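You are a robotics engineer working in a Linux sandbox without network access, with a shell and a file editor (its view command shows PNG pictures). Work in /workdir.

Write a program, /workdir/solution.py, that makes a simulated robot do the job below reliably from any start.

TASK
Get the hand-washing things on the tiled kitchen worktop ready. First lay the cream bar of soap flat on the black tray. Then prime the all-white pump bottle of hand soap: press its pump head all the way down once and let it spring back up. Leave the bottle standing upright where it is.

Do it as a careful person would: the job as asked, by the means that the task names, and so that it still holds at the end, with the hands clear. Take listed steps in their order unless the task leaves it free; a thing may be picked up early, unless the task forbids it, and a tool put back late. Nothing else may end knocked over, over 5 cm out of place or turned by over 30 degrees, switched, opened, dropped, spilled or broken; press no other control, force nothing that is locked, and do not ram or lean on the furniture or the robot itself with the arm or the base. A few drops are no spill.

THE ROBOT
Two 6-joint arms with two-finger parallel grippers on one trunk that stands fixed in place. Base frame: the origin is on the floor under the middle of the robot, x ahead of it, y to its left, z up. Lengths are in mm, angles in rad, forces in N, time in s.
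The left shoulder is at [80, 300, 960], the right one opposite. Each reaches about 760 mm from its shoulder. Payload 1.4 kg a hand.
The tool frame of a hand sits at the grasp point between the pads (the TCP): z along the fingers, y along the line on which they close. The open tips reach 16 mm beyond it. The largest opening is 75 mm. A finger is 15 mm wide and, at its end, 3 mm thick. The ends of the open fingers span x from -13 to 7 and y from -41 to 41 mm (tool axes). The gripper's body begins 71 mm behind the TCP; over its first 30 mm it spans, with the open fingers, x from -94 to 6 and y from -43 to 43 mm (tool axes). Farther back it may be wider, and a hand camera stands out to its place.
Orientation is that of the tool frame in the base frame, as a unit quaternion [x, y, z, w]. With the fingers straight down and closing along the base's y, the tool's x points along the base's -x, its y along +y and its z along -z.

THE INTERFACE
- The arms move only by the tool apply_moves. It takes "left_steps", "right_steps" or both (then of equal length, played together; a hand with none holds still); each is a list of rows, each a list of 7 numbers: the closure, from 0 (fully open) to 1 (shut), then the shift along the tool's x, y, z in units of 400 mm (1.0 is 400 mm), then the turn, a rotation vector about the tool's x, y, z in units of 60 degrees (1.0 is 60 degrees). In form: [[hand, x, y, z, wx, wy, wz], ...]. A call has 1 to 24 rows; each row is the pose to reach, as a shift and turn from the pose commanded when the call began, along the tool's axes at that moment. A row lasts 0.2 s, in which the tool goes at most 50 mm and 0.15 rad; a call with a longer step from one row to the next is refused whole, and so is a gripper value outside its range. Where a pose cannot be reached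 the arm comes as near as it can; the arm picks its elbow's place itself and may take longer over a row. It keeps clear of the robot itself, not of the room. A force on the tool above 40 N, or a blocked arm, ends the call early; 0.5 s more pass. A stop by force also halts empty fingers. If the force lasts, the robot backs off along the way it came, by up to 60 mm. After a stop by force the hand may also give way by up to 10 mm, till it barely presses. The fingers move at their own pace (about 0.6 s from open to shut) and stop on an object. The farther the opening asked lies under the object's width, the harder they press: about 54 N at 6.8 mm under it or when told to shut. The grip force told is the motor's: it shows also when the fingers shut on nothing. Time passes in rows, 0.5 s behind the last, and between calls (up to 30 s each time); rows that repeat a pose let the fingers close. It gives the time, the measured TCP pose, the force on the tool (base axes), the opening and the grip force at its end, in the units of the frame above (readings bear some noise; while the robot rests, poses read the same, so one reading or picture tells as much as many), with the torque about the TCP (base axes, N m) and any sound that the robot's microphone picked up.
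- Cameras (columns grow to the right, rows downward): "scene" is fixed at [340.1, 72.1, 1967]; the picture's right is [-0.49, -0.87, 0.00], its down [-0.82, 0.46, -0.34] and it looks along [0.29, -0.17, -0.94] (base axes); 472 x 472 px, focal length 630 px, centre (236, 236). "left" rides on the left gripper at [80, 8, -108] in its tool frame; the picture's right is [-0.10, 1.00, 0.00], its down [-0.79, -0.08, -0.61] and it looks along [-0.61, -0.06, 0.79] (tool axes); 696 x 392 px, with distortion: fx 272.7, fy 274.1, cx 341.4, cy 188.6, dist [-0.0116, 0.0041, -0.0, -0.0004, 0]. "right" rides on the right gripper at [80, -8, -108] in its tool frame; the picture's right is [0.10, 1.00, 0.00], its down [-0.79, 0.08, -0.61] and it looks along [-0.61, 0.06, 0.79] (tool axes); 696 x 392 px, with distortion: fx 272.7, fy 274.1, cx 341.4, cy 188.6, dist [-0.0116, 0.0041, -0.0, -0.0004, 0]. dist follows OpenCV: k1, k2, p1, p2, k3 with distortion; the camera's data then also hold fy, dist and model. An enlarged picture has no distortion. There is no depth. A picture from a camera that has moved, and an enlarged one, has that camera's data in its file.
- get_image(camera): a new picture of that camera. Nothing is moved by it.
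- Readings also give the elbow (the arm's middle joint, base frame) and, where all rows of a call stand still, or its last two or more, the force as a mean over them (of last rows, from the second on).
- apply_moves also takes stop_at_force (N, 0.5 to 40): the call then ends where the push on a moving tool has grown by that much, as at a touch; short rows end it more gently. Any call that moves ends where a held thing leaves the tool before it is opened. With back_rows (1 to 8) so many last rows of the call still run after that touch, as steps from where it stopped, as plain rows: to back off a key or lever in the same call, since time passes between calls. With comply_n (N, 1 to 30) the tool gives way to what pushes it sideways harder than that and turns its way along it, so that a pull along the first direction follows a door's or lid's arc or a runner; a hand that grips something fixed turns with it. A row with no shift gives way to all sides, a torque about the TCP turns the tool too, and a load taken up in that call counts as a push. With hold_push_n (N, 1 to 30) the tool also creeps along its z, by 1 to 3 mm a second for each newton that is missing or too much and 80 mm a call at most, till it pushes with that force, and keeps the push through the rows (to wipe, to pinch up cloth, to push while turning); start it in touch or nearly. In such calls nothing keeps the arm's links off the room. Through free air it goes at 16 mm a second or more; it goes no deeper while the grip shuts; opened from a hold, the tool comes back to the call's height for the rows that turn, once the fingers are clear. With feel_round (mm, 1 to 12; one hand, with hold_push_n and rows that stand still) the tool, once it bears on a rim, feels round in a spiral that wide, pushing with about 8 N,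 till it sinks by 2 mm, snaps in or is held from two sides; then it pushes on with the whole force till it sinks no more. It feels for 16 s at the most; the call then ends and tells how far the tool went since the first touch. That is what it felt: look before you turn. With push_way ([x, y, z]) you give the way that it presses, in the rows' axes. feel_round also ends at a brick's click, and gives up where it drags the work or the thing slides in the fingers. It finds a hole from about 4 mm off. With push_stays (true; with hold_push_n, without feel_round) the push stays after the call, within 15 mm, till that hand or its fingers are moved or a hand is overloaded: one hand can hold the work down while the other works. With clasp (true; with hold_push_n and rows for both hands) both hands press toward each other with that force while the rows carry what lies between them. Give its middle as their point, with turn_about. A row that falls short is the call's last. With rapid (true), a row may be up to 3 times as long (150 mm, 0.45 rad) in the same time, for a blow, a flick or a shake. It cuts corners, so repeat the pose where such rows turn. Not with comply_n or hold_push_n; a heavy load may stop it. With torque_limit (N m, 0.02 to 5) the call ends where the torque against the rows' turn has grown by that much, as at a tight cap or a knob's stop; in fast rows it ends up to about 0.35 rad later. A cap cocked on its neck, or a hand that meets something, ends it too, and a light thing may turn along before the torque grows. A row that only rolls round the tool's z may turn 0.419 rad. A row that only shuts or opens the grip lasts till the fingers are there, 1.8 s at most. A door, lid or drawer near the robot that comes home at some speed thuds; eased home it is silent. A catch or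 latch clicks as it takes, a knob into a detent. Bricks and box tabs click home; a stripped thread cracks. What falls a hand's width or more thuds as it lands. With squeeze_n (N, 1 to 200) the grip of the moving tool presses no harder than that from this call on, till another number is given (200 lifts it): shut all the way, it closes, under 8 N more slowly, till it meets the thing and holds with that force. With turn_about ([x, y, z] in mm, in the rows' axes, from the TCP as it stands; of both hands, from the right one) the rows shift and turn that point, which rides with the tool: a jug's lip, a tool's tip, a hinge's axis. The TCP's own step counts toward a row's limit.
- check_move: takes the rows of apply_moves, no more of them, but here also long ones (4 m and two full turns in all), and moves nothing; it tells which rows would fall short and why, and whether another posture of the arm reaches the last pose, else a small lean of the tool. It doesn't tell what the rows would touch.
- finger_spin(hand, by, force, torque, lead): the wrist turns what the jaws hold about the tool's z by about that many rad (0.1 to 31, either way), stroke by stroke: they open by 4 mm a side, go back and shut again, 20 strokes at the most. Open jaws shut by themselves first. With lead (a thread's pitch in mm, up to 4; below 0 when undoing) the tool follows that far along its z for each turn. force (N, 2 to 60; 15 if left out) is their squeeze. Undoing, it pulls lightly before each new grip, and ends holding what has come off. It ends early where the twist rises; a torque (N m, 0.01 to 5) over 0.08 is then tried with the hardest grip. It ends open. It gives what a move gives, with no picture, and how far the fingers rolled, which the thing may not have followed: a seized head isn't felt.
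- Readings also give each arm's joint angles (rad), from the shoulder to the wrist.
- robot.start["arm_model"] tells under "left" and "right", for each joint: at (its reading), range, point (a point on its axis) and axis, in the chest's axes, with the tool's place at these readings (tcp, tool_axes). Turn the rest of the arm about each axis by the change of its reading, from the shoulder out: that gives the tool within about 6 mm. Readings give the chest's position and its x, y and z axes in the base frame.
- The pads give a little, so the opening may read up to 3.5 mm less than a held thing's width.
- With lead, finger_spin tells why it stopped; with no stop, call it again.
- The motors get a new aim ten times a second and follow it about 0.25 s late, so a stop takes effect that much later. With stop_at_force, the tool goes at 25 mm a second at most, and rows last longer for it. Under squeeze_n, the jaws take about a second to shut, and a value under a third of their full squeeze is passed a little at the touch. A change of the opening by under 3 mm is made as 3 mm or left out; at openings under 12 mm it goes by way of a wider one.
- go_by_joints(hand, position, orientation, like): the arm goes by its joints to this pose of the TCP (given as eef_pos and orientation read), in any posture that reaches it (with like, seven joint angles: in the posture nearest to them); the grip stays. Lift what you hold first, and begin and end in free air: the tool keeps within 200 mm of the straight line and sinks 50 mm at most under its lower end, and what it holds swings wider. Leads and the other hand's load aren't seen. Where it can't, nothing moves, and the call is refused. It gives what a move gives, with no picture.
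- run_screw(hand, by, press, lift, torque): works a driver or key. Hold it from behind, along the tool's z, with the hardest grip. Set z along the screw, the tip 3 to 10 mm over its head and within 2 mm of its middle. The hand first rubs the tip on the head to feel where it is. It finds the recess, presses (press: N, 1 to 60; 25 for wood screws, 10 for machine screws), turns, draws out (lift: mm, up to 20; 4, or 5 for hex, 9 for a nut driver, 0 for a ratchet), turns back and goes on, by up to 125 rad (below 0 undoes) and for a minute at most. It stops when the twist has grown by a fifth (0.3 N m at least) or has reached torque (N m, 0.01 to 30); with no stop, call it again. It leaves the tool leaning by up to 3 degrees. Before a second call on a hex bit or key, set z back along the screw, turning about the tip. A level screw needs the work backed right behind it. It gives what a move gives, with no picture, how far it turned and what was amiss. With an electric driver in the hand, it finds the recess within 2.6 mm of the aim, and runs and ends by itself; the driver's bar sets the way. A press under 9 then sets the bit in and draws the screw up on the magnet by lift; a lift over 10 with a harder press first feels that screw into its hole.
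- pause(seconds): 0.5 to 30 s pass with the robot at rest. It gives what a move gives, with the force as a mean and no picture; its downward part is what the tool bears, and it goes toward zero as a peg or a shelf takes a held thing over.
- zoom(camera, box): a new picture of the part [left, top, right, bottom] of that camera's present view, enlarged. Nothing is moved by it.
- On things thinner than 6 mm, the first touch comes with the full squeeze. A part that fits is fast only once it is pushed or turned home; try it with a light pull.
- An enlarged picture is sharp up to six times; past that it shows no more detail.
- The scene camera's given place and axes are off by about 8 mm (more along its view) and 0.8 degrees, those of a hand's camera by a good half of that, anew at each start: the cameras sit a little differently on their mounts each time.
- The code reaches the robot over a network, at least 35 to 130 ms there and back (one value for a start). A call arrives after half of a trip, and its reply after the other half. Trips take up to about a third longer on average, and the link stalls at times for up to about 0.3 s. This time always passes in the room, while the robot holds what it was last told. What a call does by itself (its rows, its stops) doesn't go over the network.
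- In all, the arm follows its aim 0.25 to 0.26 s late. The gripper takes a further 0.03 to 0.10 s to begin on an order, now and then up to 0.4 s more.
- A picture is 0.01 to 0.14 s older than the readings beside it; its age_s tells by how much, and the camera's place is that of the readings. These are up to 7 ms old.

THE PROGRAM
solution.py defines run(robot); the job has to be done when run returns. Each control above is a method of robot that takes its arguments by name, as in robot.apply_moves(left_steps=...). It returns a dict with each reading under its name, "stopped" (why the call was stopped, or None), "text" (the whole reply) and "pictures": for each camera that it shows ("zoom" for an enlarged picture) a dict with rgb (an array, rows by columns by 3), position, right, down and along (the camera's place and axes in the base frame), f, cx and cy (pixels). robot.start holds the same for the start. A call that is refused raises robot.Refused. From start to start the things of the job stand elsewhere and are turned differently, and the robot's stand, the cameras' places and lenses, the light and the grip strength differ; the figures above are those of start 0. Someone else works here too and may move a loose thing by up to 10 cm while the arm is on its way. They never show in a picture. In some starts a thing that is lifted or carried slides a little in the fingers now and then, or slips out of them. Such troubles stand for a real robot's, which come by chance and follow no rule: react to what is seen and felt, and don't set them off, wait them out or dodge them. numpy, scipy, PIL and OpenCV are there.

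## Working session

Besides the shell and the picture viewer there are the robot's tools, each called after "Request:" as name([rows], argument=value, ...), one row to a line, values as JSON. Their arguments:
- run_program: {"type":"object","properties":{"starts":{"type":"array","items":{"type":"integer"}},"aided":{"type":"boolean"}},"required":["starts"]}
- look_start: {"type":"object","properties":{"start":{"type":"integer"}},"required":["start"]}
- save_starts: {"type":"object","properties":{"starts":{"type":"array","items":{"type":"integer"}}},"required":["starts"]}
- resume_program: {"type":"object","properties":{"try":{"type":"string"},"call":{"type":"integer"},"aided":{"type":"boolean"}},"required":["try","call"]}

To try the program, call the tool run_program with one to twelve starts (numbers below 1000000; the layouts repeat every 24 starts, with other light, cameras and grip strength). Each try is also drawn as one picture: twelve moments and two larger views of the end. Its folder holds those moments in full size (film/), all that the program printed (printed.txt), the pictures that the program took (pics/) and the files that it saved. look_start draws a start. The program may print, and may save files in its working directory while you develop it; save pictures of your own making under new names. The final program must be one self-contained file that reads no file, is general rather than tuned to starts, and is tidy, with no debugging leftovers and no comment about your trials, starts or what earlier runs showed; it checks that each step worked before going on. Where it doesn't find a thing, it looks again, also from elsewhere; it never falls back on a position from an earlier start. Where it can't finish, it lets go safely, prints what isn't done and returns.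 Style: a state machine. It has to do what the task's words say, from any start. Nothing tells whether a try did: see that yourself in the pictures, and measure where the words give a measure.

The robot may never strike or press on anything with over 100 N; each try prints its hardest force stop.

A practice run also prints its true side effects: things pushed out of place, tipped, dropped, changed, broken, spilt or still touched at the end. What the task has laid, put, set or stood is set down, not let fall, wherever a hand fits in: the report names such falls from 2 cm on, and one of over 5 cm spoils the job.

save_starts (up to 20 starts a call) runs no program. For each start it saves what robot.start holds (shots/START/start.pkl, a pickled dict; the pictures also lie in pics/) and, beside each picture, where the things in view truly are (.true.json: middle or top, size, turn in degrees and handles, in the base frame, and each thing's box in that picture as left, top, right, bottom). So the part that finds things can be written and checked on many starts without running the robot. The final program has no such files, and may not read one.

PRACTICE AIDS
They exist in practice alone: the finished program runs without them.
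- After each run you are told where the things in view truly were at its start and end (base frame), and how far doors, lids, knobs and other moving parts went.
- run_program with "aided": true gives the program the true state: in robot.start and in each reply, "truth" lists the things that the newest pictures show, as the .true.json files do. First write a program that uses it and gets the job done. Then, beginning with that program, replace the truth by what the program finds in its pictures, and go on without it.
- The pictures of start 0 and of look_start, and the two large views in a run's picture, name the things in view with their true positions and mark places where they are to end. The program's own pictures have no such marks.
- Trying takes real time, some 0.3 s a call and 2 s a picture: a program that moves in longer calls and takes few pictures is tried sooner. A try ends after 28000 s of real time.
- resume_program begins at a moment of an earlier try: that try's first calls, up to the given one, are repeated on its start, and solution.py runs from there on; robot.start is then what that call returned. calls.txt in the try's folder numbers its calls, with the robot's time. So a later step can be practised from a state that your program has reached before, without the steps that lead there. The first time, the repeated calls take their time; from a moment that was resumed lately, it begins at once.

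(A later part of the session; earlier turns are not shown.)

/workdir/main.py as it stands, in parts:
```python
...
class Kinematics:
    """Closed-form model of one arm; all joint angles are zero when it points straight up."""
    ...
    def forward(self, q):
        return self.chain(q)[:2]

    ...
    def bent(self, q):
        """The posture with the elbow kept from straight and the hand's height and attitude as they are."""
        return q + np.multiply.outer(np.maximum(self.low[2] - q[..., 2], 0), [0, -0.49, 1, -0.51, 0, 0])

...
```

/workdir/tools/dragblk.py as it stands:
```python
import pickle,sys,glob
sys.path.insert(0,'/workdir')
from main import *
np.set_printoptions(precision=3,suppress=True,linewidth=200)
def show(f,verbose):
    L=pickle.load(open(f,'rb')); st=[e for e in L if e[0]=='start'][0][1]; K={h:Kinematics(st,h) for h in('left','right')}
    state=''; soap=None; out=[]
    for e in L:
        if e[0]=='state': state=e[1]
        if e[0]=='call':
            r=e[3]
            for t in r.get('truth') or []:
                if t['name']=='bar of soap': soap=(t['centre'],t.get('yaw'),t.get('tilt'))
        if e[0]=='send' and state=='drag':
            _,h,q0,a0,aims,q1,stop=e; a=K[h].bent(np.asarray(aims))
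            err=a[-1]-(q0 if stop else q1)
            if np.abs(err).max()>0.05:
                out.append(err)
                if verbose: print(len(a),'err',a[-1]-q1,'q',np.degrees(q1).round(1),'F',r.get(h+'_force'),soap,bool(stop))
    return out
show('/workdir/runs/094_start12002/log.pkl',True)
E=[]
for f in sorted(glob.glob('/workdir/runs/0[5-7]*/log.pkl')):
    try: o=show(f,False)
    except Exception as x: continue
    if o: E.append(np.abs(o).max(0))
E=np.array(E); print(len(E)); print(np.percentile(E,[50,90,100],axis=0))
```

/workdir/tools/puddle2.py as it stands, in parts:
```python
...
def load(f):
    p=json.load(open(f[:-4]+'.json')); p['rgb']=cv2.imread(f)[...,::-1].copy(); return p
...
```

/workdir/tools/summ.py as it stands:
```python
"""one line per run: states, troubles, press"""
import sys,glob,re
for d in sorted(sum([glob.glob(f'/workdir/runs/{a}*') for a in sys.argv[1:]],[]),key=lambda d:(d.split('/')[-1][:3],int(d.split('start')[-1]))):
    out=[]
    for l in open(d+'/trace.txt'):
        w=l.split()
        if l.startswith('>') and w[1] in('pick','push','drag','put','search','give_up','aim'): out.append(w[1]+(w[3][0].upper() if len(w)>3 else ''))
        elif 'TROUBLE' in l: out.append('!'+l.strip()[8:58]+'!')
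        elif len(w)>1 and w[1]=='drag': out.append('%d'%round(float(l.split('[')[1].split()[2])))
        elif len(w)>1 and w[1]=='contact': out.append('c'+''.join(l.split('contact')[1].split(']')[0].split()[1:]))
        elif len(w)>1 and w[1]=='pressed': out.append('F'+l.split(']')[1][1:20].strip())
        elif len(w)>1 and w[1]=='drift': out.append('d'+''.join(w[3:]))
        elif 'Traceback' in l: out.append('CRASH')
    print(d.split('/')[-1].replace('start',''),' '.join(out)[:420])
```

```bash
cd /workdir && cp solution_v4.py solution.py; python3 tools/summ.py 096; python3 - <<'EOF'
src=open('/workdir/tools/dragblk.py').read().split("show('/workdir/runs/094")[0]
exec(src)
for f in sorted(glob.glob('/workdir/runs/096*/log.pkl')): print(f.split('/')[-2],np.array(show(f,False))[:,3])
EOF
```

```text
096_12002 dragR 2 2 2 pickR !the soap has slid in the fingers! putR aim c0.7,-14.3 F25.0 None 24.33 d-0.6,-0.3]
096_12009 dragR -3 -2 -2 -3 -2 -15 !the finger has slipped off the soap! dragR 0 0 0 -1 -1 pickR putR aim c2.2,-15.2 F25.0 None 24.51 d0.2,-0.7]
096_14402 dragR 1 0 0 pickR !the right arm stopped in row 15 (right hand): the ! pickR !the soap has been moved! dragL !the left arm stopped in row 13 (left hand): the ar! dragL 1 0 0 0 0 -1 0 pickR putR aim c-1.0,-14.1 F25.0 None 24.18 d0.0,-0.5]
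096_14408 dragL -14 !the finger has slipped off the soap! dragL 1 1 0 0 0 0 pickL putL aim c-1.2,-11.7 F25.0 None 24.01 d0.2,-0.3]
096_14411 dragL 1 0 2 0 1 pickL putL pickR putR aim c0.2,-15.5 F25.0 None 22.83 d1.0,1.8]
096_start12002 [0.081 0.109 0.105 0.11 ]
096_start12009 [0.093 0.094 0.098 0.105 0.096 0.101 0.059 0.108 0.109 0.104 0.106 0.103 0.104]
096_start14402 [0.088 0.105 0.109 0.102 0.074 0.09  0.106 0.106 0.112 0.109 0.105 0.105 0.1  ]
096_start14408 [0.055 0.074 0.084 0.098 0.102 0.098 0.095 0.099 0.097]
096_start14411 [0.075 0.112 0.095 0.104 0.103 0.09 ]
```

```bash
cd /workdir && ls && md5sum solution.py solution_v4.py && ls parts && wc -l parts/*.py solution.py && ls runs | tail -20
```

```text
__pycache__
build.sh
dev.py
drag.py
exp_drag.py
exp_drip.py
exp_force.py
exp_full.py
exp_hold.py
exp_limit.py
exp_look.py
exp_need.py
exp_need2.py
exp_peak.py
exp_peak2.py
exp_sat.py
exp_slide.py
exp_stair.py
exp_step.py
exp_top.py
final.py
kin.py
main.py
parts
parts_push
parts_v2
parts_v2a
parts_v4
pics
reg.py
runs
shots
solution.py
solution_v1.py
solution_v2.py
solution_v3.py
solution_v4.py
start0
tools
view
xp.py
3ba32ef33f44672b51474daaffb56974  solution.py
3ba32ef33f44672b51474daaffb56974  solution_v4.py
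p1_base.py
p2_vision.py
p3_tiles.py
p4_arm.py
p5_plan.py
p6_job.py
   220 parts/p1_base.py
   370 parts/p2_vision.py
   127 parts/p3_tiles.py
   249 parts/p4_arm.py
   397 parts/p5_plan.py
   511 parts/p6_job.py
  1854 solution.py
  3728 total
093_start12011
094_start12002
094_start12005
095_start14400
095_start14401
095_start14402
095_start14403
095_start14404
095_start14405
095_start14406
095_start14407
095_start14408
095_start14409
095_start14410
095_start14411
096_start12002
096_start12009
096_start14402
096_start14408
096_start14411
```

```bash
cd /workdir && ls runs/096_start14402 && cat runs/096_start14402/printed.txt | head -80 && cat tools/dragblk.py && cat build.sh parts/build.sh 2>/dev/null
```

```text
calls.txt
film
film.png
log.pkl
pics
printed.txt
solution.py
trace.txt
carry: the right arm stopped in row 15 (right hand): the held thing left the tool; the commanded pose is now the measured one
pick: the soap has been moved
drag: the left arm stopped in row 13 (left hand): the arm was blocked (hand on something outside); the commanded pose is now the measured one
import pickle,sys,glob
sys.path.insert(0,'/workdir')
from main import *
np.set_printoptions(precision=3,suppress=True,linewidth=200)
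def show(f,verbose):
    L=pickle.load(open(f,'rb')); st=[e for e in L if e[0]=='start'][0][1]; K={h:Kinematics(st,h) for h in('left','right')}
    state=''; soap=None; out=[]
    for e in L:
        if e[0]=='state': state=e[1]
        if e[0]=='call':
            r=e[3]
            for t in r.get('truth') or []:
                if t['name']=='bar of soap': soap=(t['centre'],t.get('yaw'),t.get('tilt'))
        if e[0]=='send' and state=='drag':
            _,h,q0,a0,aims,q1,stop=e; a=K[h].bent(np.asarray(aims))
            err=a[-1]-(q0 if stop else q1)
            if np.abs(err).max()>0.05:
                out.append(err)
                if verbose: print(len(a),'err',a[-1]-q1,'q',np.degrees(q1).round(1),'F',r.get(h+'_force'),soap,bool(stop))
    return out
show('/workdir/runs/094_start12002/log.pkl',True)
E=[]
for f in sorted(glob.glob('/workdir/runs/0[5-7]*/log.pkl')):
    try: o=show(f,False)
    except Exception as x: continue
    if o: E.append(np.abs(o).max(0))
E=np.array(E); print(len(E)); print(np.percentile(E,[50,90,100],axis=0))
cd /workdir && cat parts/p*.py > main.py
```

```bash
cd /workdir && cat parts/p4_arm.py && cat parts/p6_job.py
```

```text
# ---------------------------------------------------------------- moving an arm

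# The hand as balls (x, y, z, radius) in the tool frame; a finger's y counts from its pad.
FINGER_BALLS = np.array([[3, 1, 13, 3], [2, 2, 3, 4.5], [0, 3, -8, 6], [-1, 4, -20, 7], [-2, 8, -35, 8],
                         [-6, 1, 9, 3], [-3, 13, -52, 9], [-3, 17, -66, 9], [-17, 2, -4, 4], [-30, 4, -22, 6],
                         [-52, 8, -42, 8], [-75, 14, -62, 12]])
BODY_BALLS = np.r_[np.transpose(combinations([-86, -44, -2], [-35, 0, 35], [-79], [9])),
                   np.transpose(combinations([-82, -6], [-32, 32], [-97], [13])),
                   [[80, -10, -108, 19], [80, 10, -108, 19], [87, -10, -124, 16], [87, 10, -124, 16],
                    [55, 0, -115, 14], [28, 0, -118, 15], [-44, 0, -125, 36], [-44, 0, -166, 40]]]
FOREARM_RADIUS = 39.0
LEEWAY = 12.0


def hand_balls(opening):
    fingers = [(FINGER_BALLS + [0, opening / 2, 0, 0]) * [1, side, 1, 1] for side in (1, -1)]
    return np.vstack(fingers + [BODY_BALLS])


def line(poses, steps):
    """Poses along straight legs through the given ones, without the first."""
    poses = np.asarray(poses, float)
    shares = np.linspace(0, 1, steps + 1)[1:, None]
    return np.concatenate([a + (b - a) * shares for a, b in zip(poses[:-1], poses[1:])])


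def tool_frame(pose):
    """Place and axes of the tool for a pose: the fingertip's x, y, z, then heading, tilt and roll."""
    R = attitude(pose[..., 3], pose[..., 4], pose[..., 5])
    return pose[..., :3] - R @ TIP, R


def poses_at(points, heading, tilt, roll=0.0):
    return np.stack(np.broadcast_arrays(*np.moveaxis(points, -1, 0), heading, tilt, roll), -1)


def raised(pose, height):
    return pose + np.multiply.outer(height, [0, 0, 1, 0, 0, 0])


class Calibration:
    """How an arm truly stands: offsets of its six joints and its base, which vary with posture."""
    STEADY = np.r_[np.radians([1.2, 1.0, 1.2, 3.5, 2.5, 2.5]), 16, 16, 4] ** 2
    VARYING = np.r_[np.full(3, 0.4 * DEG), np.full(3, 0.8 * DEG), 1.5, 1.5, 1] ** 2
    NOISE = np.r_[0.8, 0.8, 0.8, np.full(3, 0.4 * DEG)] ** 2
    REACH = 0.7

    def __init__(self, kinematics):
        self.kinematics = kinematics
        self.postures, self.frames, self.weights = np.zeros((0, 6)), [], np.zeros((0, 9))

    def covariance(self, q):
        likeness = np.exp(-((q[..., None, :] - self.postures) ** 2).sum(-1) / (2 * self.REACH ** 2))
        return self.STEADY + likeness[..., None] * self.VARYING

    def offsets(self, q):
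        return (self.covariance(q) * self.weights).sum(-2)

    def frame(self, q):
        """The true place and axes of the tool at these joint readings."""
        offsets = self.offsets(q)
        p, R = self.kinematics.forward(q + offsets[..., :6])
        return p + offsets[..., 6:], R

    def readings(self, p, R):
        """The joint readings at which the tool is truly at this place."""
        q = self.kinematics.inverse(p, R)
        for _ in range(3):
            offsets = self.offsets(q)
            q = self.kinematics.inverse(p - offsets[..., 6:], R) - offsets[..., :6]
        return q

    def learn(self, q, p, R):
        """Take in that the tool was seen at this place with these joint readings."""
        self.postures, self.weights = np.vstack([self.postures, q]), np.vstack([self.weights, np.zeros(9)])
        self.frames.append((p, R))
        n = len(self.frames)
        seen_p, seen_R = map(np.array, zip(*self.frames))
        for _ in range(3):
            offsets = self.offsets(self.postures)
            p, R = self.frame(self.postures)
            H = np.dstack([self.kinematics.jacobian(self.postures + offsets[:, :6]), np.tile(np.eye(6, 3), (n, 1, 1))])
            misses = np.c_[seen_p - p, rotvec(seen_R @ transposed(R))] + apply(H, offsets)
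            gram = np.einsum('iak,ijk,jbk->iajb', H, self.covariance(self.postures), H).reshape(6 * n, 6 * n)
            shares = np.linalg.solve(gram + np.diag(np.tile(self.NOISE, n)), misses.ravel())
            self.weights = apply(transposed(H), shares.reshape(n, 6))


class Arm:
    """One arm with its gripper and camera. Its poses are true ones, in the overhead camera's frame."""

    def __init__(self, robot, hand):
        self.robot, self.hand = robot, hand
        self.kinematics = Kinematics(robot.start, hand)
        self.calibration = Calibration(self.kinematics)
        self.closure = 0.0
        self.note(robot.start)
        self.aim = self.q
        p, R = self.kinematics.forward(self.q)
        view = View(robot.start['pictures'][hand])
        self.first_view = view.moved(R.T @ (view.p - p), R.T @ view.R)
        self.camera_place = self.first_view.p
        outward = np.sign(self.kinematics.base[1]) * 10 * DEG
        self.home = np.r_[self.kinematics.base[:2] + 320 * level(outward)[:2], 985, outward, 35 * DEG, 0]

    def note(self, reply):
        self.q = self.kinematics.angles(reply[self.hand + '_joint angles'])
        self.opening = reply[self.hand + '_opening']

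    def pose(self):
        p, R = self.calibration.frame(self.q)
        return np.r_[p + R @ TIP, np.arctan2(R[1, 2], R[0, 2]), np.arccos(-R[2, 2]), np.arctan2(R[2, 1], -R[2, 0])]

    def base_offset(self):
        return self.calibration.offsets(self.q)[6:]

    def joints(self, pose):
        """The true joint angles for these poses."""
        p, R = tool_frame(pose)
        return self.kinematics.inverse(p - self.base_offset(), R)

    def readings(self, pose):
        return self.kinematics.bent(self.calibration.readings(*tool_frame(pose)))

    def holds_soap(self):
        return self.closure == 1 and 2 * SOAP_HALF[1] - 8 < self.opening < 2 * SOAP_HALF[1] + 12

    def balls(self):
        """The arm and what it holds as generous balls (x, y, z, radius)."""
        p, R, joints, _ = self.kinematics.chain(self.q + self.calibration.offsets(self.q)[:6])
        links, hand = line(joints[1:5], 6), hand_balls(self.opening)
        if self.holds_soap():
            hand = np.r_[hand, [[*TIP, 40]]]
        return np.c_[np.r_[links, p + hand[:, :3] @ R.T] + self.base_offset(),
                     np.r_[np.full(len(links), 50), hand[:, 3] + 10]]

    def send(self, aims, **options):
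        """Play one row for each set of joint aims. Gives why the robot stopped, or None."""
        for first in range(0, len(aims), 24):
            p0, R0 = self.kinematics.forward(self.aim)
            part = self.kinematics.bent(aims[first:first + 24])
            p, R = self.kinematics.forward(part)
            rows = np.c_[np.full(len(p), self.closure), (p - p0) @ R0 / 400, rotvec(R0.T @ R) / (60 * DEG)]
            reply = self.robot.apply_moves(**{self.hand + '_steps': rows.tolist()}, **options)
            self.note(reply)
            self.aim = self.q if reply['stopped'] else part[-1]
            if reply['stopped']:
                return reply['stopped']
        return None

    def follow(self, aims, stride):
        """Go through these joint aims: at most stride mm a row, slowly near full reach, gently at both ends."""
        aims = self.kinematics.bent(np.vstack([self.aim, aims]))
        p, R = self.kinematics.forward(aims)
        lengths = np.max([np.linalg.norm(np.diff(p, axis=0), axis=1),
                          330 * np.linalg.norm(rotvec(transposed(R[:-1]) @ R[1:]), axis=1),
                          160 * np.abs(np.diff(aims, axis=0)).max(1),
                          10 * stride * np.abs(np.diff(1 / (aims[:, 2] - Kinematics.STRAIGHT)))], 0)
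        way = np.r_[0, np.cumsum(lengths + 1e-6)]
        strides = np.r_[0.5, np.ones(int(way[-1] / stride)), 0.5]
        marks = np.r_[np.cumsum(strides) / strides.sum(), 1] * way[-1]
        stopped = self.send(np.transpose([np.interp(marks, way, joint) for joint in aims.T]))
        if stopped:
            raise Trouble(f'the {self.hand} arm {stopped}')

    def sag(self, q):
        """How far the aims have to lead to bear the hand and what it holds."""
        return self.kinematics.give(q, SAG + SOAP_WEIGHT * self.holds_soap())

    def move(self, *poses, stride=30):
        """Move along straight legs through these poses; the aims lead by the joints' friction and sag."""
        goals = self.readings(line([self.pose(), *poses], max(32 // len(poses), 2)))
        lead, aims = self.aim - self.q - self.sag(self.q), []
        for goal, step in zip(goals, np.diff([self.q, *goals], axis=0)):
            lead = np.clip(lead + 3 * step, -PLAY, PLAY)
            aims.append(goal + lead)
        self.follow(aims + self.sag(goals), stride)

    def settle(self, pose, tolerance=2.0):
        """Shift the aim until the fingertip has come to rest at this pose."""
        goal = self.readings(pose)
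        for _ in range(5):
            if np.linalg.norm(self.kinematics.jacobian(goal, TIP)[:3] @ (goal - self.q)) < tolerance:
                break
            self.follow([self.aim + goal - self.q], 10)

    def pressing(self, pose, force, pull=0.0):
        """The aim so far past this pose that the fingers press down with this force, and pull with that level one."""
        resting = self.readings(pose)
        return resting + (pull - force * UP) @ self.kinematics.jacobian(resting, TIP)[:3] / STIFFNESS

    def rise(self, pose):
        """Lift the hand to this pose, wherever a stop may have left its aim, and take the aim up from there."""
        self.move(pose, stride=8)
        for _ in range(6):
            if self.pose()[2] > pose[2] - 5:
                resting = self.q + self.sag(self.q)
                self.aim = np.clip(self.aim, resting - PLAY, resting + PLAY)
                return
            self.follow([self.aim + self.readings(pose) - self.q], 8)
        raise Trouble(f'the {self.hand} hand does not rise')

    def go_home(self):
        """Go the last stretch to the home pose by the joints, which also fixes the aim anew."""
        p, R = tool_frame(self.home)
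        self.note(self.robot.go_by_joints(hand=self.hand, position=p.tolist(),
                                          orientation=Rotation.from_matrix(R).as_quat().tolist()))
        self.aim = self.kinematics.inverse(p, R)

    def grip(self, closure):
        self.closure = closure
        self.send(np.tile(self.aim, (5, 1)))

    def let_go(self):
        """Open the fingers a little if they grip anything."""
        if self.closure == 1 and self.opening > 2:
            self.grip(max(1 - (self.opening + LEEWAY) / OPENING, 0))

    def picture(self, box=None):
        """What the hand's camera sees, or a part of it enlarged, placed where the arm is thought to be."""
        if box is None:
            view = View(self.robot.get_image(camera=self.hand)['pictures'][self.hand])
        else:
            view = View(self.robot.zoom(camera=self.hand, box=box)['pictures']['zoom'])
        p, R = self.calibration.frame(self.q)
        return view.moved(p + R @ self.camera_place, R @ self.first_view.R)

    def find_fingers(self):
        """Correct the camera's place on the hand by where it sees the open fingers."""
        view = self.picture().moved(self.first_view.p, self.first_view.R)
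        offset, merit = finger_offset([self.first_view, view])
        if merit > 0.3:
            self.camera_place = self.first_view.p - offset

    def past_fingers(self, box=None):
        """The picture without what the fingers hide."""
        p, R = self.calibration.frame(self.q)
        fingers = hand_balls(self.opening)[:2 * len(FINGER_BALLS)]
        return self.picture(box).behind(np.c_[p + fingers[:, :3] @ R.T, fingers[:, 3] + 3])

    def look(self, tiles):
        """Learn from the tiles in the hand's picture where the hand truly is; gives whether they told it."""
        view = tiles.locate(self.past_fingers())
        if view is not None:
            R = view.R @ self.first_view.R.T
            self.calibration.learn(self.q, view.p - R @ self.camera_place, R)
        return view is not None


# ---------------------------------------------------------------- looking from above

class Overhead:
    """The fixed camera over the worktop."""

    def __init__(self, robot):
        self.robot = robot
        self.correction = np.zeros(3)
        self.given = View(robot.start['pictures']['scene'])

    def corrected(self, picture):
        view = View(picture)
        return view.moved(view.p + self.correction, view.R)

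    def whole(self):
        return self.corrected(self.robot.get_image(camera='scene')['pictures']['scene'])

    def around(self, point, reach):
        """An enlarged view of all within this reach of the point."""
        half = reach * self.given.scale(point)
        middle = np.clip(self.given.project(point - self.correction), half, self.given.size - half)
        box = np.r_[middle - half, middle + half].tolist()
        return self.corrected(self.robot.zoom(camera='scene', box=box)['pictures']['zoom'])

    def sweep(self, shift=0.0):
        """Enlarged views that together cover the worktop before the robot."""
        return [self.around(np.array([x + shift, y + shift, TOP]), 160) for x in (620, 820) for y in (-270, -30, 210)]

    def closer(self, view, point, reach, balls=NO_BALLS):
        """The best view of a point that this view shows: an enlarged one, if it is from this camera."""
        return self.around(point, reach).behind(balls) if np.allclose(view.R, self.given.R) else view

    def find_distance(self, others):
        """Correct the camera's place along its view by the size at which it sees the tray."""
        place = self.find_tray([self.whole(), *others])
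        _, height, _ = fit_tray(self.around(np.r_[place[:2], TOP], 200), place, rise=15)
        self.correction += self.given.R[:, 2] * (height - TOP) / -self.given.R[2, 2]

    def find_tray(self, views, balls=NO_BALLS):
        for view in views:
            fits = [(score, *fit_tray(view, guess)) for score, guess in tray_places(view)]
            _, place, _, merit = max(fits, key=lambda fit: fit[0] + fit[3])
            if merit > 0.35:
                return fit_tray(self.closer(view, np.r_[place[:2], TOP + 40], 190, balls), place)[0]
        raise NotInSight('the tray is not in sight')

    def find_bottle(self, views, tray, balls):
        for view in views:
            fits = []
            for _, guess in bottle_places(self.closer(view, np.r_[tray[:2], TOP + 60], 240, balls), tray):
                near = self.closer(view, np.r_[guess[:2], TOP + 90], 90, balls)
                place, merit = fit_bottle(near, tray, guess)
                note('bottle', place, merit, share_in_sight(near, BOTTLE_SHAPE, place, TRAY_FLOOR))
                if share_in_sight(near, BOTTLE_SHAPE, place, TRAY_FLOOR) > 0.35:
                    fits.append((merit, place))
            merit, place = max(fits, key=lambda fit: fit[0], default=(0, None))
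            if merit > 0.66:
                return place
        raise NotInSight('no upright bottle is in sight')

    def find_things(self, others=(), balls=NO_BALLS):
< truncated lines 313-442 >
...  """Find the tray, the bottle and the soap, and see what is left to do."""
        overhead, former, others, self.side_views = self.overhead, self.layout, self.side_views, []
        if former is None:
            overhead.find_distance(others)
        layout, found = Layout(*overhead.find_things(others)), None
        if former and shift(layout.tray, former.tray) < MOVED:
            view = overhead.around(np.r_[former.soap[:2], TOP], 130)
            found = overhead.find_soap(layout, self.tiles, [view], [former.soap])
        if found is None:
            views = overhead.sweep()
            self.tiles = Tiles(views)
            found = (overhead.find_soap(layout, self.tiles, views)
                     or overhead.find_soap(layout, self.tiles, overhead.sweep(50))
                     or overhead.find_soap(layout, self.tiles, others))
        if found is None:
            self.soap_laid = False
            raise NotInSight('the soap is not in sight')
        layout.soap, layout.soap_base = found
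        self.layout = layout
        self.soap_laid = layout.off_tray(soap_outline(layout.soap)).max() < -TRAY_WALL + 2
        if not all(arm.calibration.frames for arm in self.arms):
            return self.calibrate
        if not self.soap_laid:
            return self.choose
        return None if self.pressed else self.aim

    def search(self):
        """Look over the worktop with the hands' cameras, from before its edge."""
        self.tiles = Tiles(self.overhead.sweep())
        for arm in self.arms:
            self.arm = arm
            for pose in plan_lookouts(arm):
                arm.move(pose)
                view = self.tiles.locate(arm.past_fingers())
                if view is not None:
                    self.side_views += [arm.past_fingers(box).moved(view.p, view.R) for box in LOOKOUT_BOXES]
            self.retire()
        return self.survey

    def calibrate(self):
        """Before the arms come near anything, find where their hands truly are."""
        for arm in self.arms:
            if arm.calibration.frames:
                continue
            self.arm, poses = arm, plan_survey(arm, self.layout, self.tiles)
            while len(poses) and len(arm.calibration.frames) < 2:
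                self.travel(find_route(arm, self.layout, poses[0]))
                located = arm.look(self.tiles)
                poses = poses[np.abs(poses[:, 3] - poses[0, 3]) > (22 if located else 8) * DEG]
            self.retire()
        if not any(arm.calibration.frames for arm in self.arms):
            raise Trouble("the hands' cameras do not know the tiles again")
        self.arms = [arm for arm in self.arms if arm.calibration.frames]
        return self.survey

    def choose(self):
        """Take the soap to the tray if an arm can; else hand it on, or first drag it within reach."""
        layout = self.layout
        self.handiness = Handiness(self.arms, layout, self.tiles)
        grasps = [(cost, pose, arm, hold) for arm in self.arms for hold in HOLDS
                  for pose, cost in [plan_grasp(arm, layout, hold)] if pose is not None]
        plans = [(cost + self.plan_delivery(arm, hold)[2], pose, arm, hold) for cost, pose, arm, hold in grasps]
        cost, *plan = min(plans, key=lambda plan: plan[0], default=[np.inf])
        if np.isfinite(cost):
            self.goal, self.arm, self.hold = plan
            return self.pick
        plans = [(*plan_drag(arm, layout, self.handiness), arm) for arm in self.arms]
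        first, last, cost, arm = min(plans, key=lambda plan: plan[2])
        if not np.isfinite(cost):
            raise OutOfReach('the soap is out of reach')
        self.goal, self.arm = (first, last), arm
        return self.drag

    def drag(self):
        """Hook a finger over the soap's far edge, and draw the soap along the tiles."""
        arm, (first, last) = self.arm, self.goal
        arm.grip(1)
        self.approach(raised(first, 25))
        self.sight_soap()
        arm.move(raised(first, 10), stride=8)
        arm.settle(raised(first, 10))
        arm.follow([arm.pressing(first, DRAG_FORCE)], 6)
        length = np.linalg.norm(last - first)
        stops, pull = line([first, last], int(length / 25) + 1), DRAG_FRICTION * (last - first)[:3] / length
        for start, end in zip([first, *stops], stops):
            stretch = (start, DRAG_FORCE), (end, DRAG_FORCE), (end, RESTING_FORCE)
            arm.follow([arm.pressing(pose, force, pull) for pose, force in stretch], 6)
            note('drag', arm.pose() - end)
            if arm.pose()[2] < end[2] - 10:
                raise Trouble('the finger has slipped off the soap')
        arm.move(raised(arm.pose(), 25), stride=8)
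        self.retire()
        return self.survey

    def pick(self):
        """Take the soap across its width."""
        arm = self.arm
        arm.grip(0)
        self.approach(drawn_back(self.goal, 50))
        self.sight_soap()
        arm.move(drawn_back(self.goal, 12), self.goal, stride=10)
        arm.settle(self.goal)
        arm.grip(1)
        self.check_hold()
        return self.carry

    def carry(self):
        """Lift the soap just clear of the tray's rim, and bring it over the place for it."""
        arm = self.arm
        lifted = self.lift()
        self.watch()
        self.goal, place, cost = self.plan_delivery(arm, self.hold)
        if not np.isfinite(cost):
            raise Trouble('there is no place for the soap within reach')
        above = np.r_[self.goal[:2], lifted[2], self.goal[3:]]
        self.travel(find_route(arm, self.layout, above, self.hold), stride=15)
        self.layout.soap = place
        arm.look(self.tiles)
        return self.put

    def put(self):
        """Lower the soap until it rests, and let go."""
        arm, near = self.arm, raised(self.goal, 16)
        self.check_hold()
        arm.move(near, stride=8)
        arm.settle(near)
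        self.watch()
        self.check_hold()
        arm.move(raised(self.goal, -13), stride=5)
        note('put', arm.pose() - self.goal)
        arm.let_go()
        arm.move(drawn_back(arm.pose(), 50), stride=10)
        self.retire()
        return self.survey

    def aim(self):
        """Bring the fingers over the pump head, guided by the hand's camera."""
        self.pump = Pump(self.layout.bottle)
        pose, _, arm = min(((*plan_press(arm, self.layout, self.pump.head), arm) for arm in self.arms),
                           key=lambda plan: plan[1])
        if pose is None:
            raise OutOfReach('the pump is out of reach')
        self.arm, self.goal = arm, pose - np.r_[self.pump.head, 0, 0, 0]
        arm.grip(1 - PRESS_OPENING / OPENING)
        self.approach(self.over_pump(110, 22))
        for back, height in (65, 22), (0, 18):
            arm.move(self.over_pump(back, height), stride=12)
            arm.settle(self.over_pump(back, height), 3)
            self.pump.sight(arm.picture())
        return self.touch

    def touch(self):
        """Rest the fingers lightly on the pump head, and see that they cover it."""
        arm = self.arm
        for _ in range(3):
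            arm.move(self.over_pump(0, 6), stride=5)
            arm.follow([arm.pressing(self.over_pump(0, 0), TOUCH_FORCE)], 8)
            note('touch', arm.pose() - self.over_pump(0, 0), (arm.q[2] - Kinematics.STRAIGHT) / DEG)
            if arm.pose()[2] < self.over_pump(0, -14)[2]:
                raise Trouble('the fingers have missed the pump head')
            wanted = TIP - self.goal[:3] @ tool_frame(self.goal)[1]
            contact = self.pump.under_fingers(arm)
            note('contact', np.round(contact, 1).tolist(), np.round(wanted, 1).tolist())
            if abs(contact[1]) < 3 and wanted[2] - 14 < contact[2] < min(wanted[2] + 8, TIP[2]):
                return self.press
            arm.move(self.over_pump(0, 10), stride=8)
            arm.settle(self.over_pump(0, 10))
        raise Trouble('the fingers do not come to lie on the pump head')

    def press(self):
        """Press the pump home and let it rise again, in one stroke that is never repeated.

        Where the arm cannot keep up the full force, it gives that for a moment at the bottom.
        """
        arm, touch, contact = self.arm, self.arm.pose(), self.pump.contact
        steady = steady_force(arm, arm.q, contact)
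        profile = {0: TOUCH_FORCE, 9: steady, 11: steady, 12: min(PRESS_FORCE, 1.5 * steady), 13: steady,
                   24: TOUCH_FORCE}
        forces = np.interp(range(1, 25), list(profile), list(profile.values()))
        sunk = arm.readings(raised(touch, -np.minimum(forces - TOUCH_FORCE, PUMP_STROKE - 1)))
        stopped = arm.send(sunk + arm.kinematics.give(sunk, -forces, contact), rapid=True)
        self.pressed = True
        note('pressed', arm.pose() - touch, forces.max(), stopped, steady)
        if stopped:
            arm.note(self.robot.pause(seconds=1))
        drift = self.pump.under_fingers(arm) - contact
        note('drift', np.round(drift, 1).tolist())
        if abs(arm.pose()[2] - touch[2]) > PUMP_STROKE / 2 or abs(drift[1]) > PUMP_RADIUS:
            raise Trouble('the pump head has not brought the fingers back up')
        self.primed = True
        arm.rise(raised(touch, 22))
        arm.move(raised(drawn_back(touch, 110), 40), stride=15)
        self.retire()
        return self.survey

    def recover(self):
        """Step back and go on carrying if the soap is still held; else take the hand away and look anew."""
        arm = self.arm
        if arm is not None and arm.holds_soap():
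            lifted = self.lift()
            back = np.clip(lifted[0] - FRONT - 30, 0, 60)
            arm.move(withdrawn(arm, lifted, arm.kinematics.distance(lifted) - back), stride=12)
            return self.carry
        self.clear_away()
        return self.search if isinstance(self.trouble, NotInSight) and arm is None else self.survey

    def give_up(self):
        """Set down what is held, and take the hand away."""
        arm = self.arm
        if arm is not None and arm.holds_soap():
            pose = arm.pose()
            arm.move(raised(pose, TOP + self.hold.height - 5 - pose[2]), stride=5)
        self.clear_away()

    # Steps that several states share

    def plan_delivery(self, arm, hold):
        """Where this arm puts the soap: on the tray, or else on the tiles for the other arm."""
        if arm in self.handiness.placers:
            pose, place, cost = plan_put_on_tray(arm, self.layout, hold)
            if pose is not None:
                return pose, place, cost
        pose, place, cost = plan_put_on_tiles(arm, self.layout, hold, self.handiness)
        return pose, place, cost + 100

    def watch(self):
        """See whether held soap has slid, and past the arm whether the tray or the bottle has been moved."""
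        layout, balls = self.layout, self.arm.balls()
        if self.arm.holds_soap():
            self.sight_hold()
        if self.overhead.confirms(layout, balls):
            return
        tray, bottle = self.overhead.find_things(balls=balls)
        if max(shift(tray, layout.tray), shift(bottle, layout.bottle, 0)) > MOVED:
            layout.tray, layout.bottle = tray, bottle
            raise Trouble('the tray or the bottle has been moved')

    def travel(self, route, stride=30):
        """Go along the route; watch before each stretch toward the bottle, and before the soap crosses the rim."""
        arm = self.arm
        poses = line([arm.pose(), *route], 16)
        way = np.cumsum(np.linalg.norm(np.diff([arm.pose(), *poses], axis=0)[:, :3], axis=1))
        gaps = self.layout.clearance(arm, poses, hand_balls(arm.opening), LOW_THINGS)
        risky = (gaps < 100) & (np.diff(gaps, prepend=gaps[0]) < 0)
        at_rim = np.zeros(len(poses), bool)
        if arm.holds_soap():
            off_tray = self.layout.off_tray(soap_outline(poses[:, [0, 1, 3]])).min(-1) + self.hold.along
            at_rim[1:] = (off_tray[:-1] > 10) & (off_tray[1:] <= 10)
        first, watched = 0, -np.inf
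        for k in np.flatnonzero(risky | at_rim):
            if way[k] > watched + (20 if at_rim[k] else 80):
                if k > first:
                    arm.move(*poses[first:k], stride=stride)
                self.watch()
                first, watched = k, way[k]
        arm.move(*poses[first:], stride=stride)

    def approach(self, pose):
        self.travel(find_route(self.arm, self.layout, pose))
        self.arm.settle(pose, 3)
        self.watch()

    def lift(self):
        """Raise the held soap just above the tray's rim; gives that pose."""
        arm = self.arm
        lifted = raised(arm.pose(), TRAY_RIM + self.hold.height + 15 - arm.pose()[2])
        arm.rise(lifted)
        arm.settle(lifted, 4)
        self.check_hold()
        return lifted

    def retire(self):
        arm = self.arm
        over_worktop = self.layout is not None and arm.pose()[0] > FRONT - 40
        arm.move(*(find_route(arm, self.layout, arm.home) if over_worktop else [arm.home]))
        arm.go_home()
        self.arm = None

    def clear_away(self):
        """Free the hand from whatever it grips or lies on, and retire it."""
        arm = self.arm
        if arm is not None:
            arm.note(self.robot.pause(seconds=1))
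            arm.let_go()
            arm.rise(raised(arm.pose(), 25))
            self.retire()

    def sight_soap(self):
        """Fix the hand's place by the tiles, and look past the arm whether the soap is still there."""
        layout = self.layout
        self.arm.look(self.tiles)
        view = self.overhead.around(np.r_[layout.soap[:2], TOP + 12], 80).behind(self.arm.balls())
        share = share_in_sight(view, SOAP_SHAPE, layout.soap, layout.soap_base)
        place, merit = fit_soap(view, layout.soap, layout.soap_base, shift=3)
        note('soap', place - layout.soap, merit, share)
        if share > 0.35 and (merit < 0.1 or merit > 0.4 and shift(place, layout.soap, 30) > MOVED):
            raise Trouble('the soap has been moved')

    def sight_hold(self):
        """See in the hand's camera how low the soap hangs; if it has slid, the hand has to stay that much higher."""
        arm, hold = self.arm, self.hold
        p, R = tool_frame(hold.poses(np.zeros(3), -hold.height))
        height = fit_held_soap(arm.picture().moved(p + R @ arm.camera_place, R @ arm.first_view.R))
        note('hang', height, hold.height)
        if height > hold.height + SLID:
            self.hold = replace(hold, height=height)
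            raise Trouble('the soap has slid in the fingers')

    def over_pump(self, back, height):
        """The pose for pressing, drawn back along the fingers and raised."""
        return raised(drawn_back(self.goal + np.r_[self.pump.head, 0, 0, 0], back), height)

    def check_hold(self):
        if not self.arm.holds_soap():
            raise Trouble(f'the {self.arm.hand} hand does not hold the soap')


def run(robot):
    Job(robot).run()
```

```bash
cd /workdir && cat runs/096_start14402/trace.txt | cut -c1-260 | head -150
```

```text
> prepare 0  
> survey 5  
    12 bottle [ 625.5 -298.5   12.9] 1.0 0.64
    13 bottle [ 520.6 -400.     0.8] 0.45 0.65
    14 bottle [525.7 -75.5   0.9] 0.49 0.65
    21 found [609.1  96.6  45.4] 0.79 1.0
   soap [609.1  96.6  45.4] tray [ 613.4 -247.8  102.2] bottle [ 625.5 -298.5   12.9] | true [ 627.   86.  892. -134.    0.] [ 636. -260.  890.  -77.    0.] [ 647. -309.  957. -167.    0.] 21s
> calibrate 21  
   look 23 left True pose [568.  118.  961.4 -18.4  37.6   6.4] moved [-17.5   9.6   7.2   1.7   2.8   6.5] 1.7s
   look 25 left True pose [413.  -53.1 954.8 -44.9  24.9   0.1] moved [-0.8  0.7  0.5  0.4 -0.   0.6] 1.2s
    30 watch [ 0.  -0.1  0. ] 0.77 1.0
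    30       [ 0.   0.  89.6] 1.0 0.64
    32 watch [ 0.1 -0.  -0. ] 0.78 0.82
    32       [ 0.1 -0.1 89.4] 1.0 0.64
   look 34 right True pose [546.  -48.5 961.7  27.   38.3  -1. ] moved [-21.4  15.2   7.9   2.    3.7  -1. ] 1.7s
    36 watch [-0.   0.1 -0. ] 0.78 0.89
    36       [ 0.1 -0.  -0.6] 1.0 0.64
    38 watch [ 0. -0. -0.] 0.78 0.82
    38       [-0.  -0.  89.9] 1.0 0.64
    40 watch [-0. -0.  0.] 0.75 0.88
    40       [ 0.   0.  89.7] 1.0 0.64
    42 watch [-0.  -0.1  0. ] 0.77 1.0
    42       [ 0.1 -0.  -0.7] 1.0 0.64
   look 44 right True pose [ 563.5 -487.7  947.3  -18.3   35.1    1.1] moved [-19.    3.1  -1.9   1.7  -0.    1.2] 1.6s
> survey 47  
    51 bottle [ 625.5 -298.5  102.8] 1.0 0.64
    52 bottle [ 520.6 -399.9    0.7] 0.45 0.65
    53 bottle [525.8 -75.3   1.5] 0.48 0.65
    55 found [609.1  96.7  45.2] 0.79 1.0
   soap [609.1  96.7  45.2] tray [ 613.3 -247.9  102.2] bottle [ 625.5 -298.5  102.8] | true [ 627.   86.  892. -134.    0.] [ 636. -260.  890.  -77.    0.] [ 647. -309.  957. -167.    0.] 10s
> choose 55  
> drag 55 right  [[634.7 135.7 900.5  50.9  62.  -84. ]
 [596.2  89.8 900.5  50.9  62.  -84. ]]
   grip 56 right 1 0.0
   settle 58 [-1.3  1.2  1.1] -> [-1.3  1.2  1.1  0.1  0.1 -0.2] 0
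    59 watch [ 0.  -0.1  0. ] 0.77 1.0
    59       [-0.  -0.  -0.2] 1.0 0.64
   look 60 right True pose [635.4 133.  925.4  50.7  61.7 -84.3] moved [ 2.  -4.  -1.2 -0.2 -0.4 -0.1] 1.9s
    61 soap [-0.7  2.1 -6.2] 0.57 0.28
   settle 62 [-1.5  0.9  0.1] -> [-1.5  0.9  0.1  0.2  0.   0.1] 0
    64 drag [ 1.7  2.1  0.6 -0.   0.7 -0.5]
    65 drag [ 0.6  2.9 -0.3  0.2  0.7 -0.3]
    66 drag [ 0.4  3.8 -0.4  0.4  0.6 -0.1]
> survey 70  
    74 bottle [ 625.5 -298.5   12.7] 1.0 0.64
    75 bottle [ 520.5 -399.8    0.2] 0.46 0.66
    76 bottle [525.7 -75.3   1. ] 0.48 0.65
    78 found [574.5  57.5  45.5] 0.81 1.0
   soap [574.5  57.5  45.5] tray [ 613.3 -247.8  102.2] bottle [ 625.5 -298.5   12.7] | true [ 593.   46.  892. -133.    0.] [ 636. -260.  890.  -77.    0.] [ 647. -309.  957. -167.    0.] 12s
> choose 78  
> pick 78 right Hold(tilt=0.8028514559173916, along=-8, cost=2, height=5.0) [[568.9  51.8 885.   45.5  46.    0. ]]
   grip 79 right 0 74.5
   settle 80 [-0.9 -0.3 -1.6] -> [-0.9 -0.3 -1.6 -0.5 -0.2 -0.4] 0
    81 watch [-0.  -0.1  0. ] 0.76 1.0
    81       [ 0.  -0.1  0. ] 1.0 0.64
   look 82 right True pose [542.9  25.4 918.2  45.   45.8  -0.4] moved [ 0.1 -0.3  0.  -0.1 -0.1 -0.1] 2.1s
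    83 soap [ 0.7 -0.6  1.7] 0.66 0.73
   settle 84 [-0.4  0.3 -0. ] -> [-0.4  0.3 -0.   0.  -0.2 -0.1] 0
   grip 85 right 1 47.3
> carry 85 right 
   settle 88 [-0.2  0.4  1.2] -> [-0.2  0.4  1.2  0.1  0.1  0. ] 0
    89 hang 4.0 5.0
    90 watch [-0. -0.  0.] 0.76 1.0
    90       [ 0.1 -0.1 -0.4] 1.0 0.64
   STOP 91 stopped in row 15 (right hand): the held thing left the tool; the commanded pose is now the measured one
  TROUBLE the right arm stopped in row 15 (right hand): the held thing left the tool; the commanded pose is now the measured one
> recover 91 right 
> survey 96  
    100 bottle [ 625.5 -298.5   12.8] 1.0 0.64
    101 bottle [ 520.6 -399.9   -0.5] 0.45 0.66
    102 bottle [525.8 -75.4   1.7] 0.48 0.65
    104 found [594.6 -30.6  54.6] 0.8 1.0
   soap [594.6 -30.6  54.6] tray [ 613.3 -247.9  102.2] bottle [ 625.5 -298.5   12.8] | true [ 614.  -41.  892. -124.    0.] [ 636. -260.  890.  -77.    0.] [ 647. -309.  957. -167.    0.] 10s
> choose 104  
> pick 104 right Hold(tilt=0.7330382858376184, along=-4, cost=0.5, height=5.0) [[592.3 -33.9 885.   48.6  42.    0. ]]
   grip 105 right 0 74.9
    107 watch [ 0. -0.  0.] 0.77 1.0
    107       [-0.   0.  89.4] 1.0 0.64
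   settle 108 [-0.4 -0.7 -1.4] -> [-0.4 -0.7 -1.4 -0.3 -0.2  0.2] 0
    109 watch [-0.   0.1 -0. ] 0.8 0.7
    109       [ 0.  -0.  -0.6] 1.0 0.64
   look 110 right True pose [569.8 -60.7 921.3  48.2  41.8   0. ] moved [ 0.1 -1.1  0.5 -0.1 -0.  -0.1] 1.8s
    111 soap [ 5.   2.9 -8.1] -0.32 0.61
  TROUBLE the soap has been moved
> recover 111 right 
> survey 115  
    119 bottle [ 625.5 -298.5   12.7] 1.0 0.64
    120 bottle [ 520.7 -400.1    0.7] 0.45 0.65
    121 bottle [525.7 -75.3   1.2] 0.48 0.65
    123 found [675.4   8.9  53.9] 0.79 1.0
   soap [675.4   8.9  53.9] tray [ 613.4 -247.9  102.2] bottle [ 625.5 -298.5   12.7] | true [ 694.   -1.  892. -126.    0.] [ 636. -260.  890.  -77.    0.] [ 647. -309.  957. -167.    0.] 10s
> choose 123  
> drag 123 left  [[698.8 -14.1 900.5 -40.3  62.   84. ]
 [568.9  60.9 900.5 -40.3  62.   84. ]]
   grip 124 left 1 0.0
   settle 126 [-0.5  0.5 -2.4] -> [-0.5  0.5 -2.4  0.1 -0.3 -0.4] 0
    127 watch [ 0.  0. -0.] 0.77 1.0
    127       [-0.  -0.  -0.5] 1.0 0.64
   look 128 left True pose [695.6 -14.2 923.2 -40.   61.8  84.2] moved [-2.7 -0.7  0.1  0.2  0.1  0.6] 1.6s
    129 soap [-0.2 -0.1  0. ] 0.79 0.32
   settle 132 [ 0.6 -0.1  3.5] -> [ 0.2 -0.7  0.6 -0.3  0.2  0.1] 2
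   STOP 133 stopped in row 13 (left hand): the arm was blocked (hand on something outside); the commanded pose is now the 
  TROUBLE the left arm stopped in row 13 (left hand): the arm was blocked (hand on something outside); the commanded pose is now the measured one
> recover 133 left 
> survey 139  
    143 bottle [ 625.5 -298.5  102.8] 1.0 0.64
    144 bottle [ 520.6 -399.9   -0.5] 0.45 0.66
    145 bottle [525.7 -75.2   1.8] 0.49 0.65
    147 found [676.2   8.3  53.6] 0.8 1.0
   soap [676.2   8.3  53.6] tray [ 613.3 -247.9  102.2] bottle [ 625.5 -298.5  102.8] | true [ 695.   -1.  892. -126.    0.] [ 636. -260.  890.  -77.    0.] [ 647. -309.  957. -167.    0.] 11s
> choose 147  
> drag 147 left  [[700.4 -13.  901.  -45.3  64.   84. ]
 [570.5  62.  901.  -45.3  64.   84. ]]
   grip 148 left 1 0.0
   settle 150 [-1.1 -0.9  1.1] -> [-1.1 -0.9  1.1 -0.1  0.  -0.1] 0
    151 watch [-0. -0. -0.] 0.78 1.0
    151       [-0. -0. -0.] 1.0 0.64
   look 152 left True pose [699.4 -13.5 927.1 -45.3  64.1  83.9] moved [ 0.2  0.4 -0.1  0.1  0.  -0. ] 1.6s
    153 soap [-0.3 -0.  -0.5] 0.79 0.26
   settle 154 [-0.4  1.5  0.4] -> [-0.4  1.5  0.4  0.1  0.  -0.1] 0
    156 drag [2.3 0.  0.7 0.3 0.7 0.5]
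    157 drag [ 2.  -1.8 -0.2  0.3  0.6  0.5]
    158 drag [ 1.7 -2.6  0.   0.1  0.8  0.6]
    159 drag [ 1.3 -3.2 -0.5  0.2  0.6  0.4]
    160 drag [ 1.3 -3.   0.2  0.1  0.6  0.4]
    161 drag [ 1.  -2.6 -0.7  0.   0.5  0.4]
    162 drag [ 1.5 -2.3  0.1  0.2  0.4  0.3]
> survey 166  
    170 bottle [ 625.5 -298.5   12.8] 1.0 0.64
    171 bottle [ 520.6 -399.9   -0.8] 0.45 0.66
    172 bottle [525.8 -75.3   1.5] 0.48 0.65
    174 found [548.9  78.4  52.7] 0.82 1.0
   soap [548.9  78.4  52.7] tray [ 613.4 -247.9  102.2] bottle [ 625.5 -298.5   12.8] | true [ 567.   67.  892. -126.    0.] [ 636. -260.  890.  -77.    0.] [ 647. -309.  957. -167.    0.] 10s
> choose 174  
> pick 174 right Hold(tilt=0.8028514559173916, along=-8, cost=2, height=5.0) [[544.1  72.  885.   52.7  46.    0. ]]
   grip 175 right 0 74.9
   settle 177 [ 0.7 -2.6 -2.6] -> [-0.3  1.1 -1.4  0.4 -0.2  0.4] 1
    178 watch [ 0.   0.1 -0. ] 0.77 1.0
    178       [ 0.1 -0.  -0.7] 1.0 0.64
   look 179 right True pose [522.1  44.3 918.1  53.   45.8   0.4] moved [ 0.1 -0.3 -0.2 -0.1 -0.1 -0. ] 1.7s
    180 soap [-0.7  0.4 -3.9] 0.64 0.74
   settle 186 [ 1.7 -3.  -3.1] -> [-1.3  0.3 -2.5  0.1 -0.3  0.2] 5
   grip 187 right 1 47.3
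> carry 187 right 
   settle 190 [ 0.4 -1.  -1.6] -> [ 0.4 -1.  -1.6  0.1 -0.3  0.3] 0
    191 hang 2.0 5.0
    192 watch [ 0.   0.1 -0. ] 0.77 1.0
    192       [ 0.1 -0.1 -0.6] 1.0 0.64
    194 hang 3.0 5.0
    195 watch [-0.   0.1 -0. ] 0.79 0.75
```

```bash
cd /workdir && cat > /tmp/blk.py <<'E'
import pickle,sys
sys.path.insert(0,'/workdir')
from main import *
np.set_printoptions(precision=3,suppress=True,linewidth=220)
L=pickle.load(open('/workdir/runs/096_start14402/log.pkl','rb')); st=[e for e in L if e[0]=='start'][0][1]; K={h:Kinematics(st,h) for h in('left','right')}
state='';t=0
for e in L:
    if e[0]=='state': state=e[1]
    if e[0]=='call':
        r=e[3]; t=r.get('clock',t)
    if e[0]=='send' and 125<t<158 and state in('drag','recover'):
        _,h,q0,a0,aims,q1,stop=e; a=K[h].bent(np.asarray(aims))
        print(round(t,1),state,h,len(a),'lead0',a0-q0,'\n     end err',a[-1]-q1,'q',np.degrees(q1).round(1),'F',r.get(h+'_force'),'stop',bool(stop))
        if stop:
            for k,x in enumerate(a): print('      ',k+1,x-q1, (K[h].forward(x)[0]-K[h].forward(q1)[0]).round(1))
            print(r['text'][:900])
E
python3 /tmp/blk.py; grep -n "DRAG_FORCE\|RESTING_FORCE\|DRAG_FRICTION\|STIFFNESS\|^PLAY\|^SAG" parts/*.py | head -20
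```

```text
132.6 recover right 6 lead0 [-0.001  0.     0.002  0.    -0.001  0.002] 
     end err [-0.002  0.004 -0.008  0.006  0.001  0.003] q [22.2 48.2 50.8 38.  -4.9 -3.1] F [-5.3, -1.7, -1.3] stop False
133.8 recover right 3 lead0 [-0.002  0.004 -0.008  0.006  0.001  0.003] 
     end err [-0.001 -0.006  0.001 -0.003  0.003  0.003] q [22.1 48.2 50.4 38.6 -5.  -3.1] F [-0.4, 0.3, 0.0] stop False
138.3 recover right 19 lead0 [-0.001 -0.006  0.001 -0.003  0.003  0.003] 
     end err [-0.006 -0.008  0.006  0.005 -0.006 -0.003] q [-10.9  -3.9 107.5  44.5   1.1   1.6] F [1.3, 0.2, -0.5] stop False
155.6 recover right 7 lead0 [ 0.004  0.015 -0.014  0.007 -0.009 -0.01 ] 
     end err [ 0.003  0.009 -0.004  0.003 -0.001 -0.002] q [ 19.2  51.   42.7  52.7 -17.6 -20. ] F [-7.1, -2.5, -1.7] stop False
parts/p1_base.py:48:STIFFNESS = np.array([80e3, 80e3, 80e3, 10e3, 10e3, 10e3])  # N mm / rad
parts/p1_base.py:49:PLAY = np.radians([0.22, 0.87, 0.5, 0.37, 0.2, 0.22])  # how far friction keeps a joint behind its aim
parts/p1_base.py:51:SAG = 0.1  # the empty hand hangs as if it bore so many newtons
parts/p1_base.py:210:        return self.jacobian(q, point)[..., 2, :] * np.asarray(force)[..., None] / STIFFNESS
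parts/p4_arm.py:192:        return resting + (pull - force * UP) @ self.kinematics.jacobian(resting, TIP)[:3] / STIFFNESS
parts/p5_plan.py:299:DRAG_FORCE = 4.5
parts/p5_plan.py:300:RESTING_FORCE = 3.2  # an arm that ends a move far off its aim counts as blocked
parts/p5_plan.py:301:DRAG_FRICTION = 1.3
parts/p6_job.py:274:        arm.follow([arm.pressing(first, DRAG_FORCE)], 6)
parts/p6_job.py:276:        stops, pull = line([first, last], int(length / 25) + 1), DRAG_FRICTION * (last - first)[:3] / length
parts/p6_job.py:278:            stretch = (start, DRAG_FORCE), (end, DRAG_FORCE), (end, RESTING_FORCE)
```

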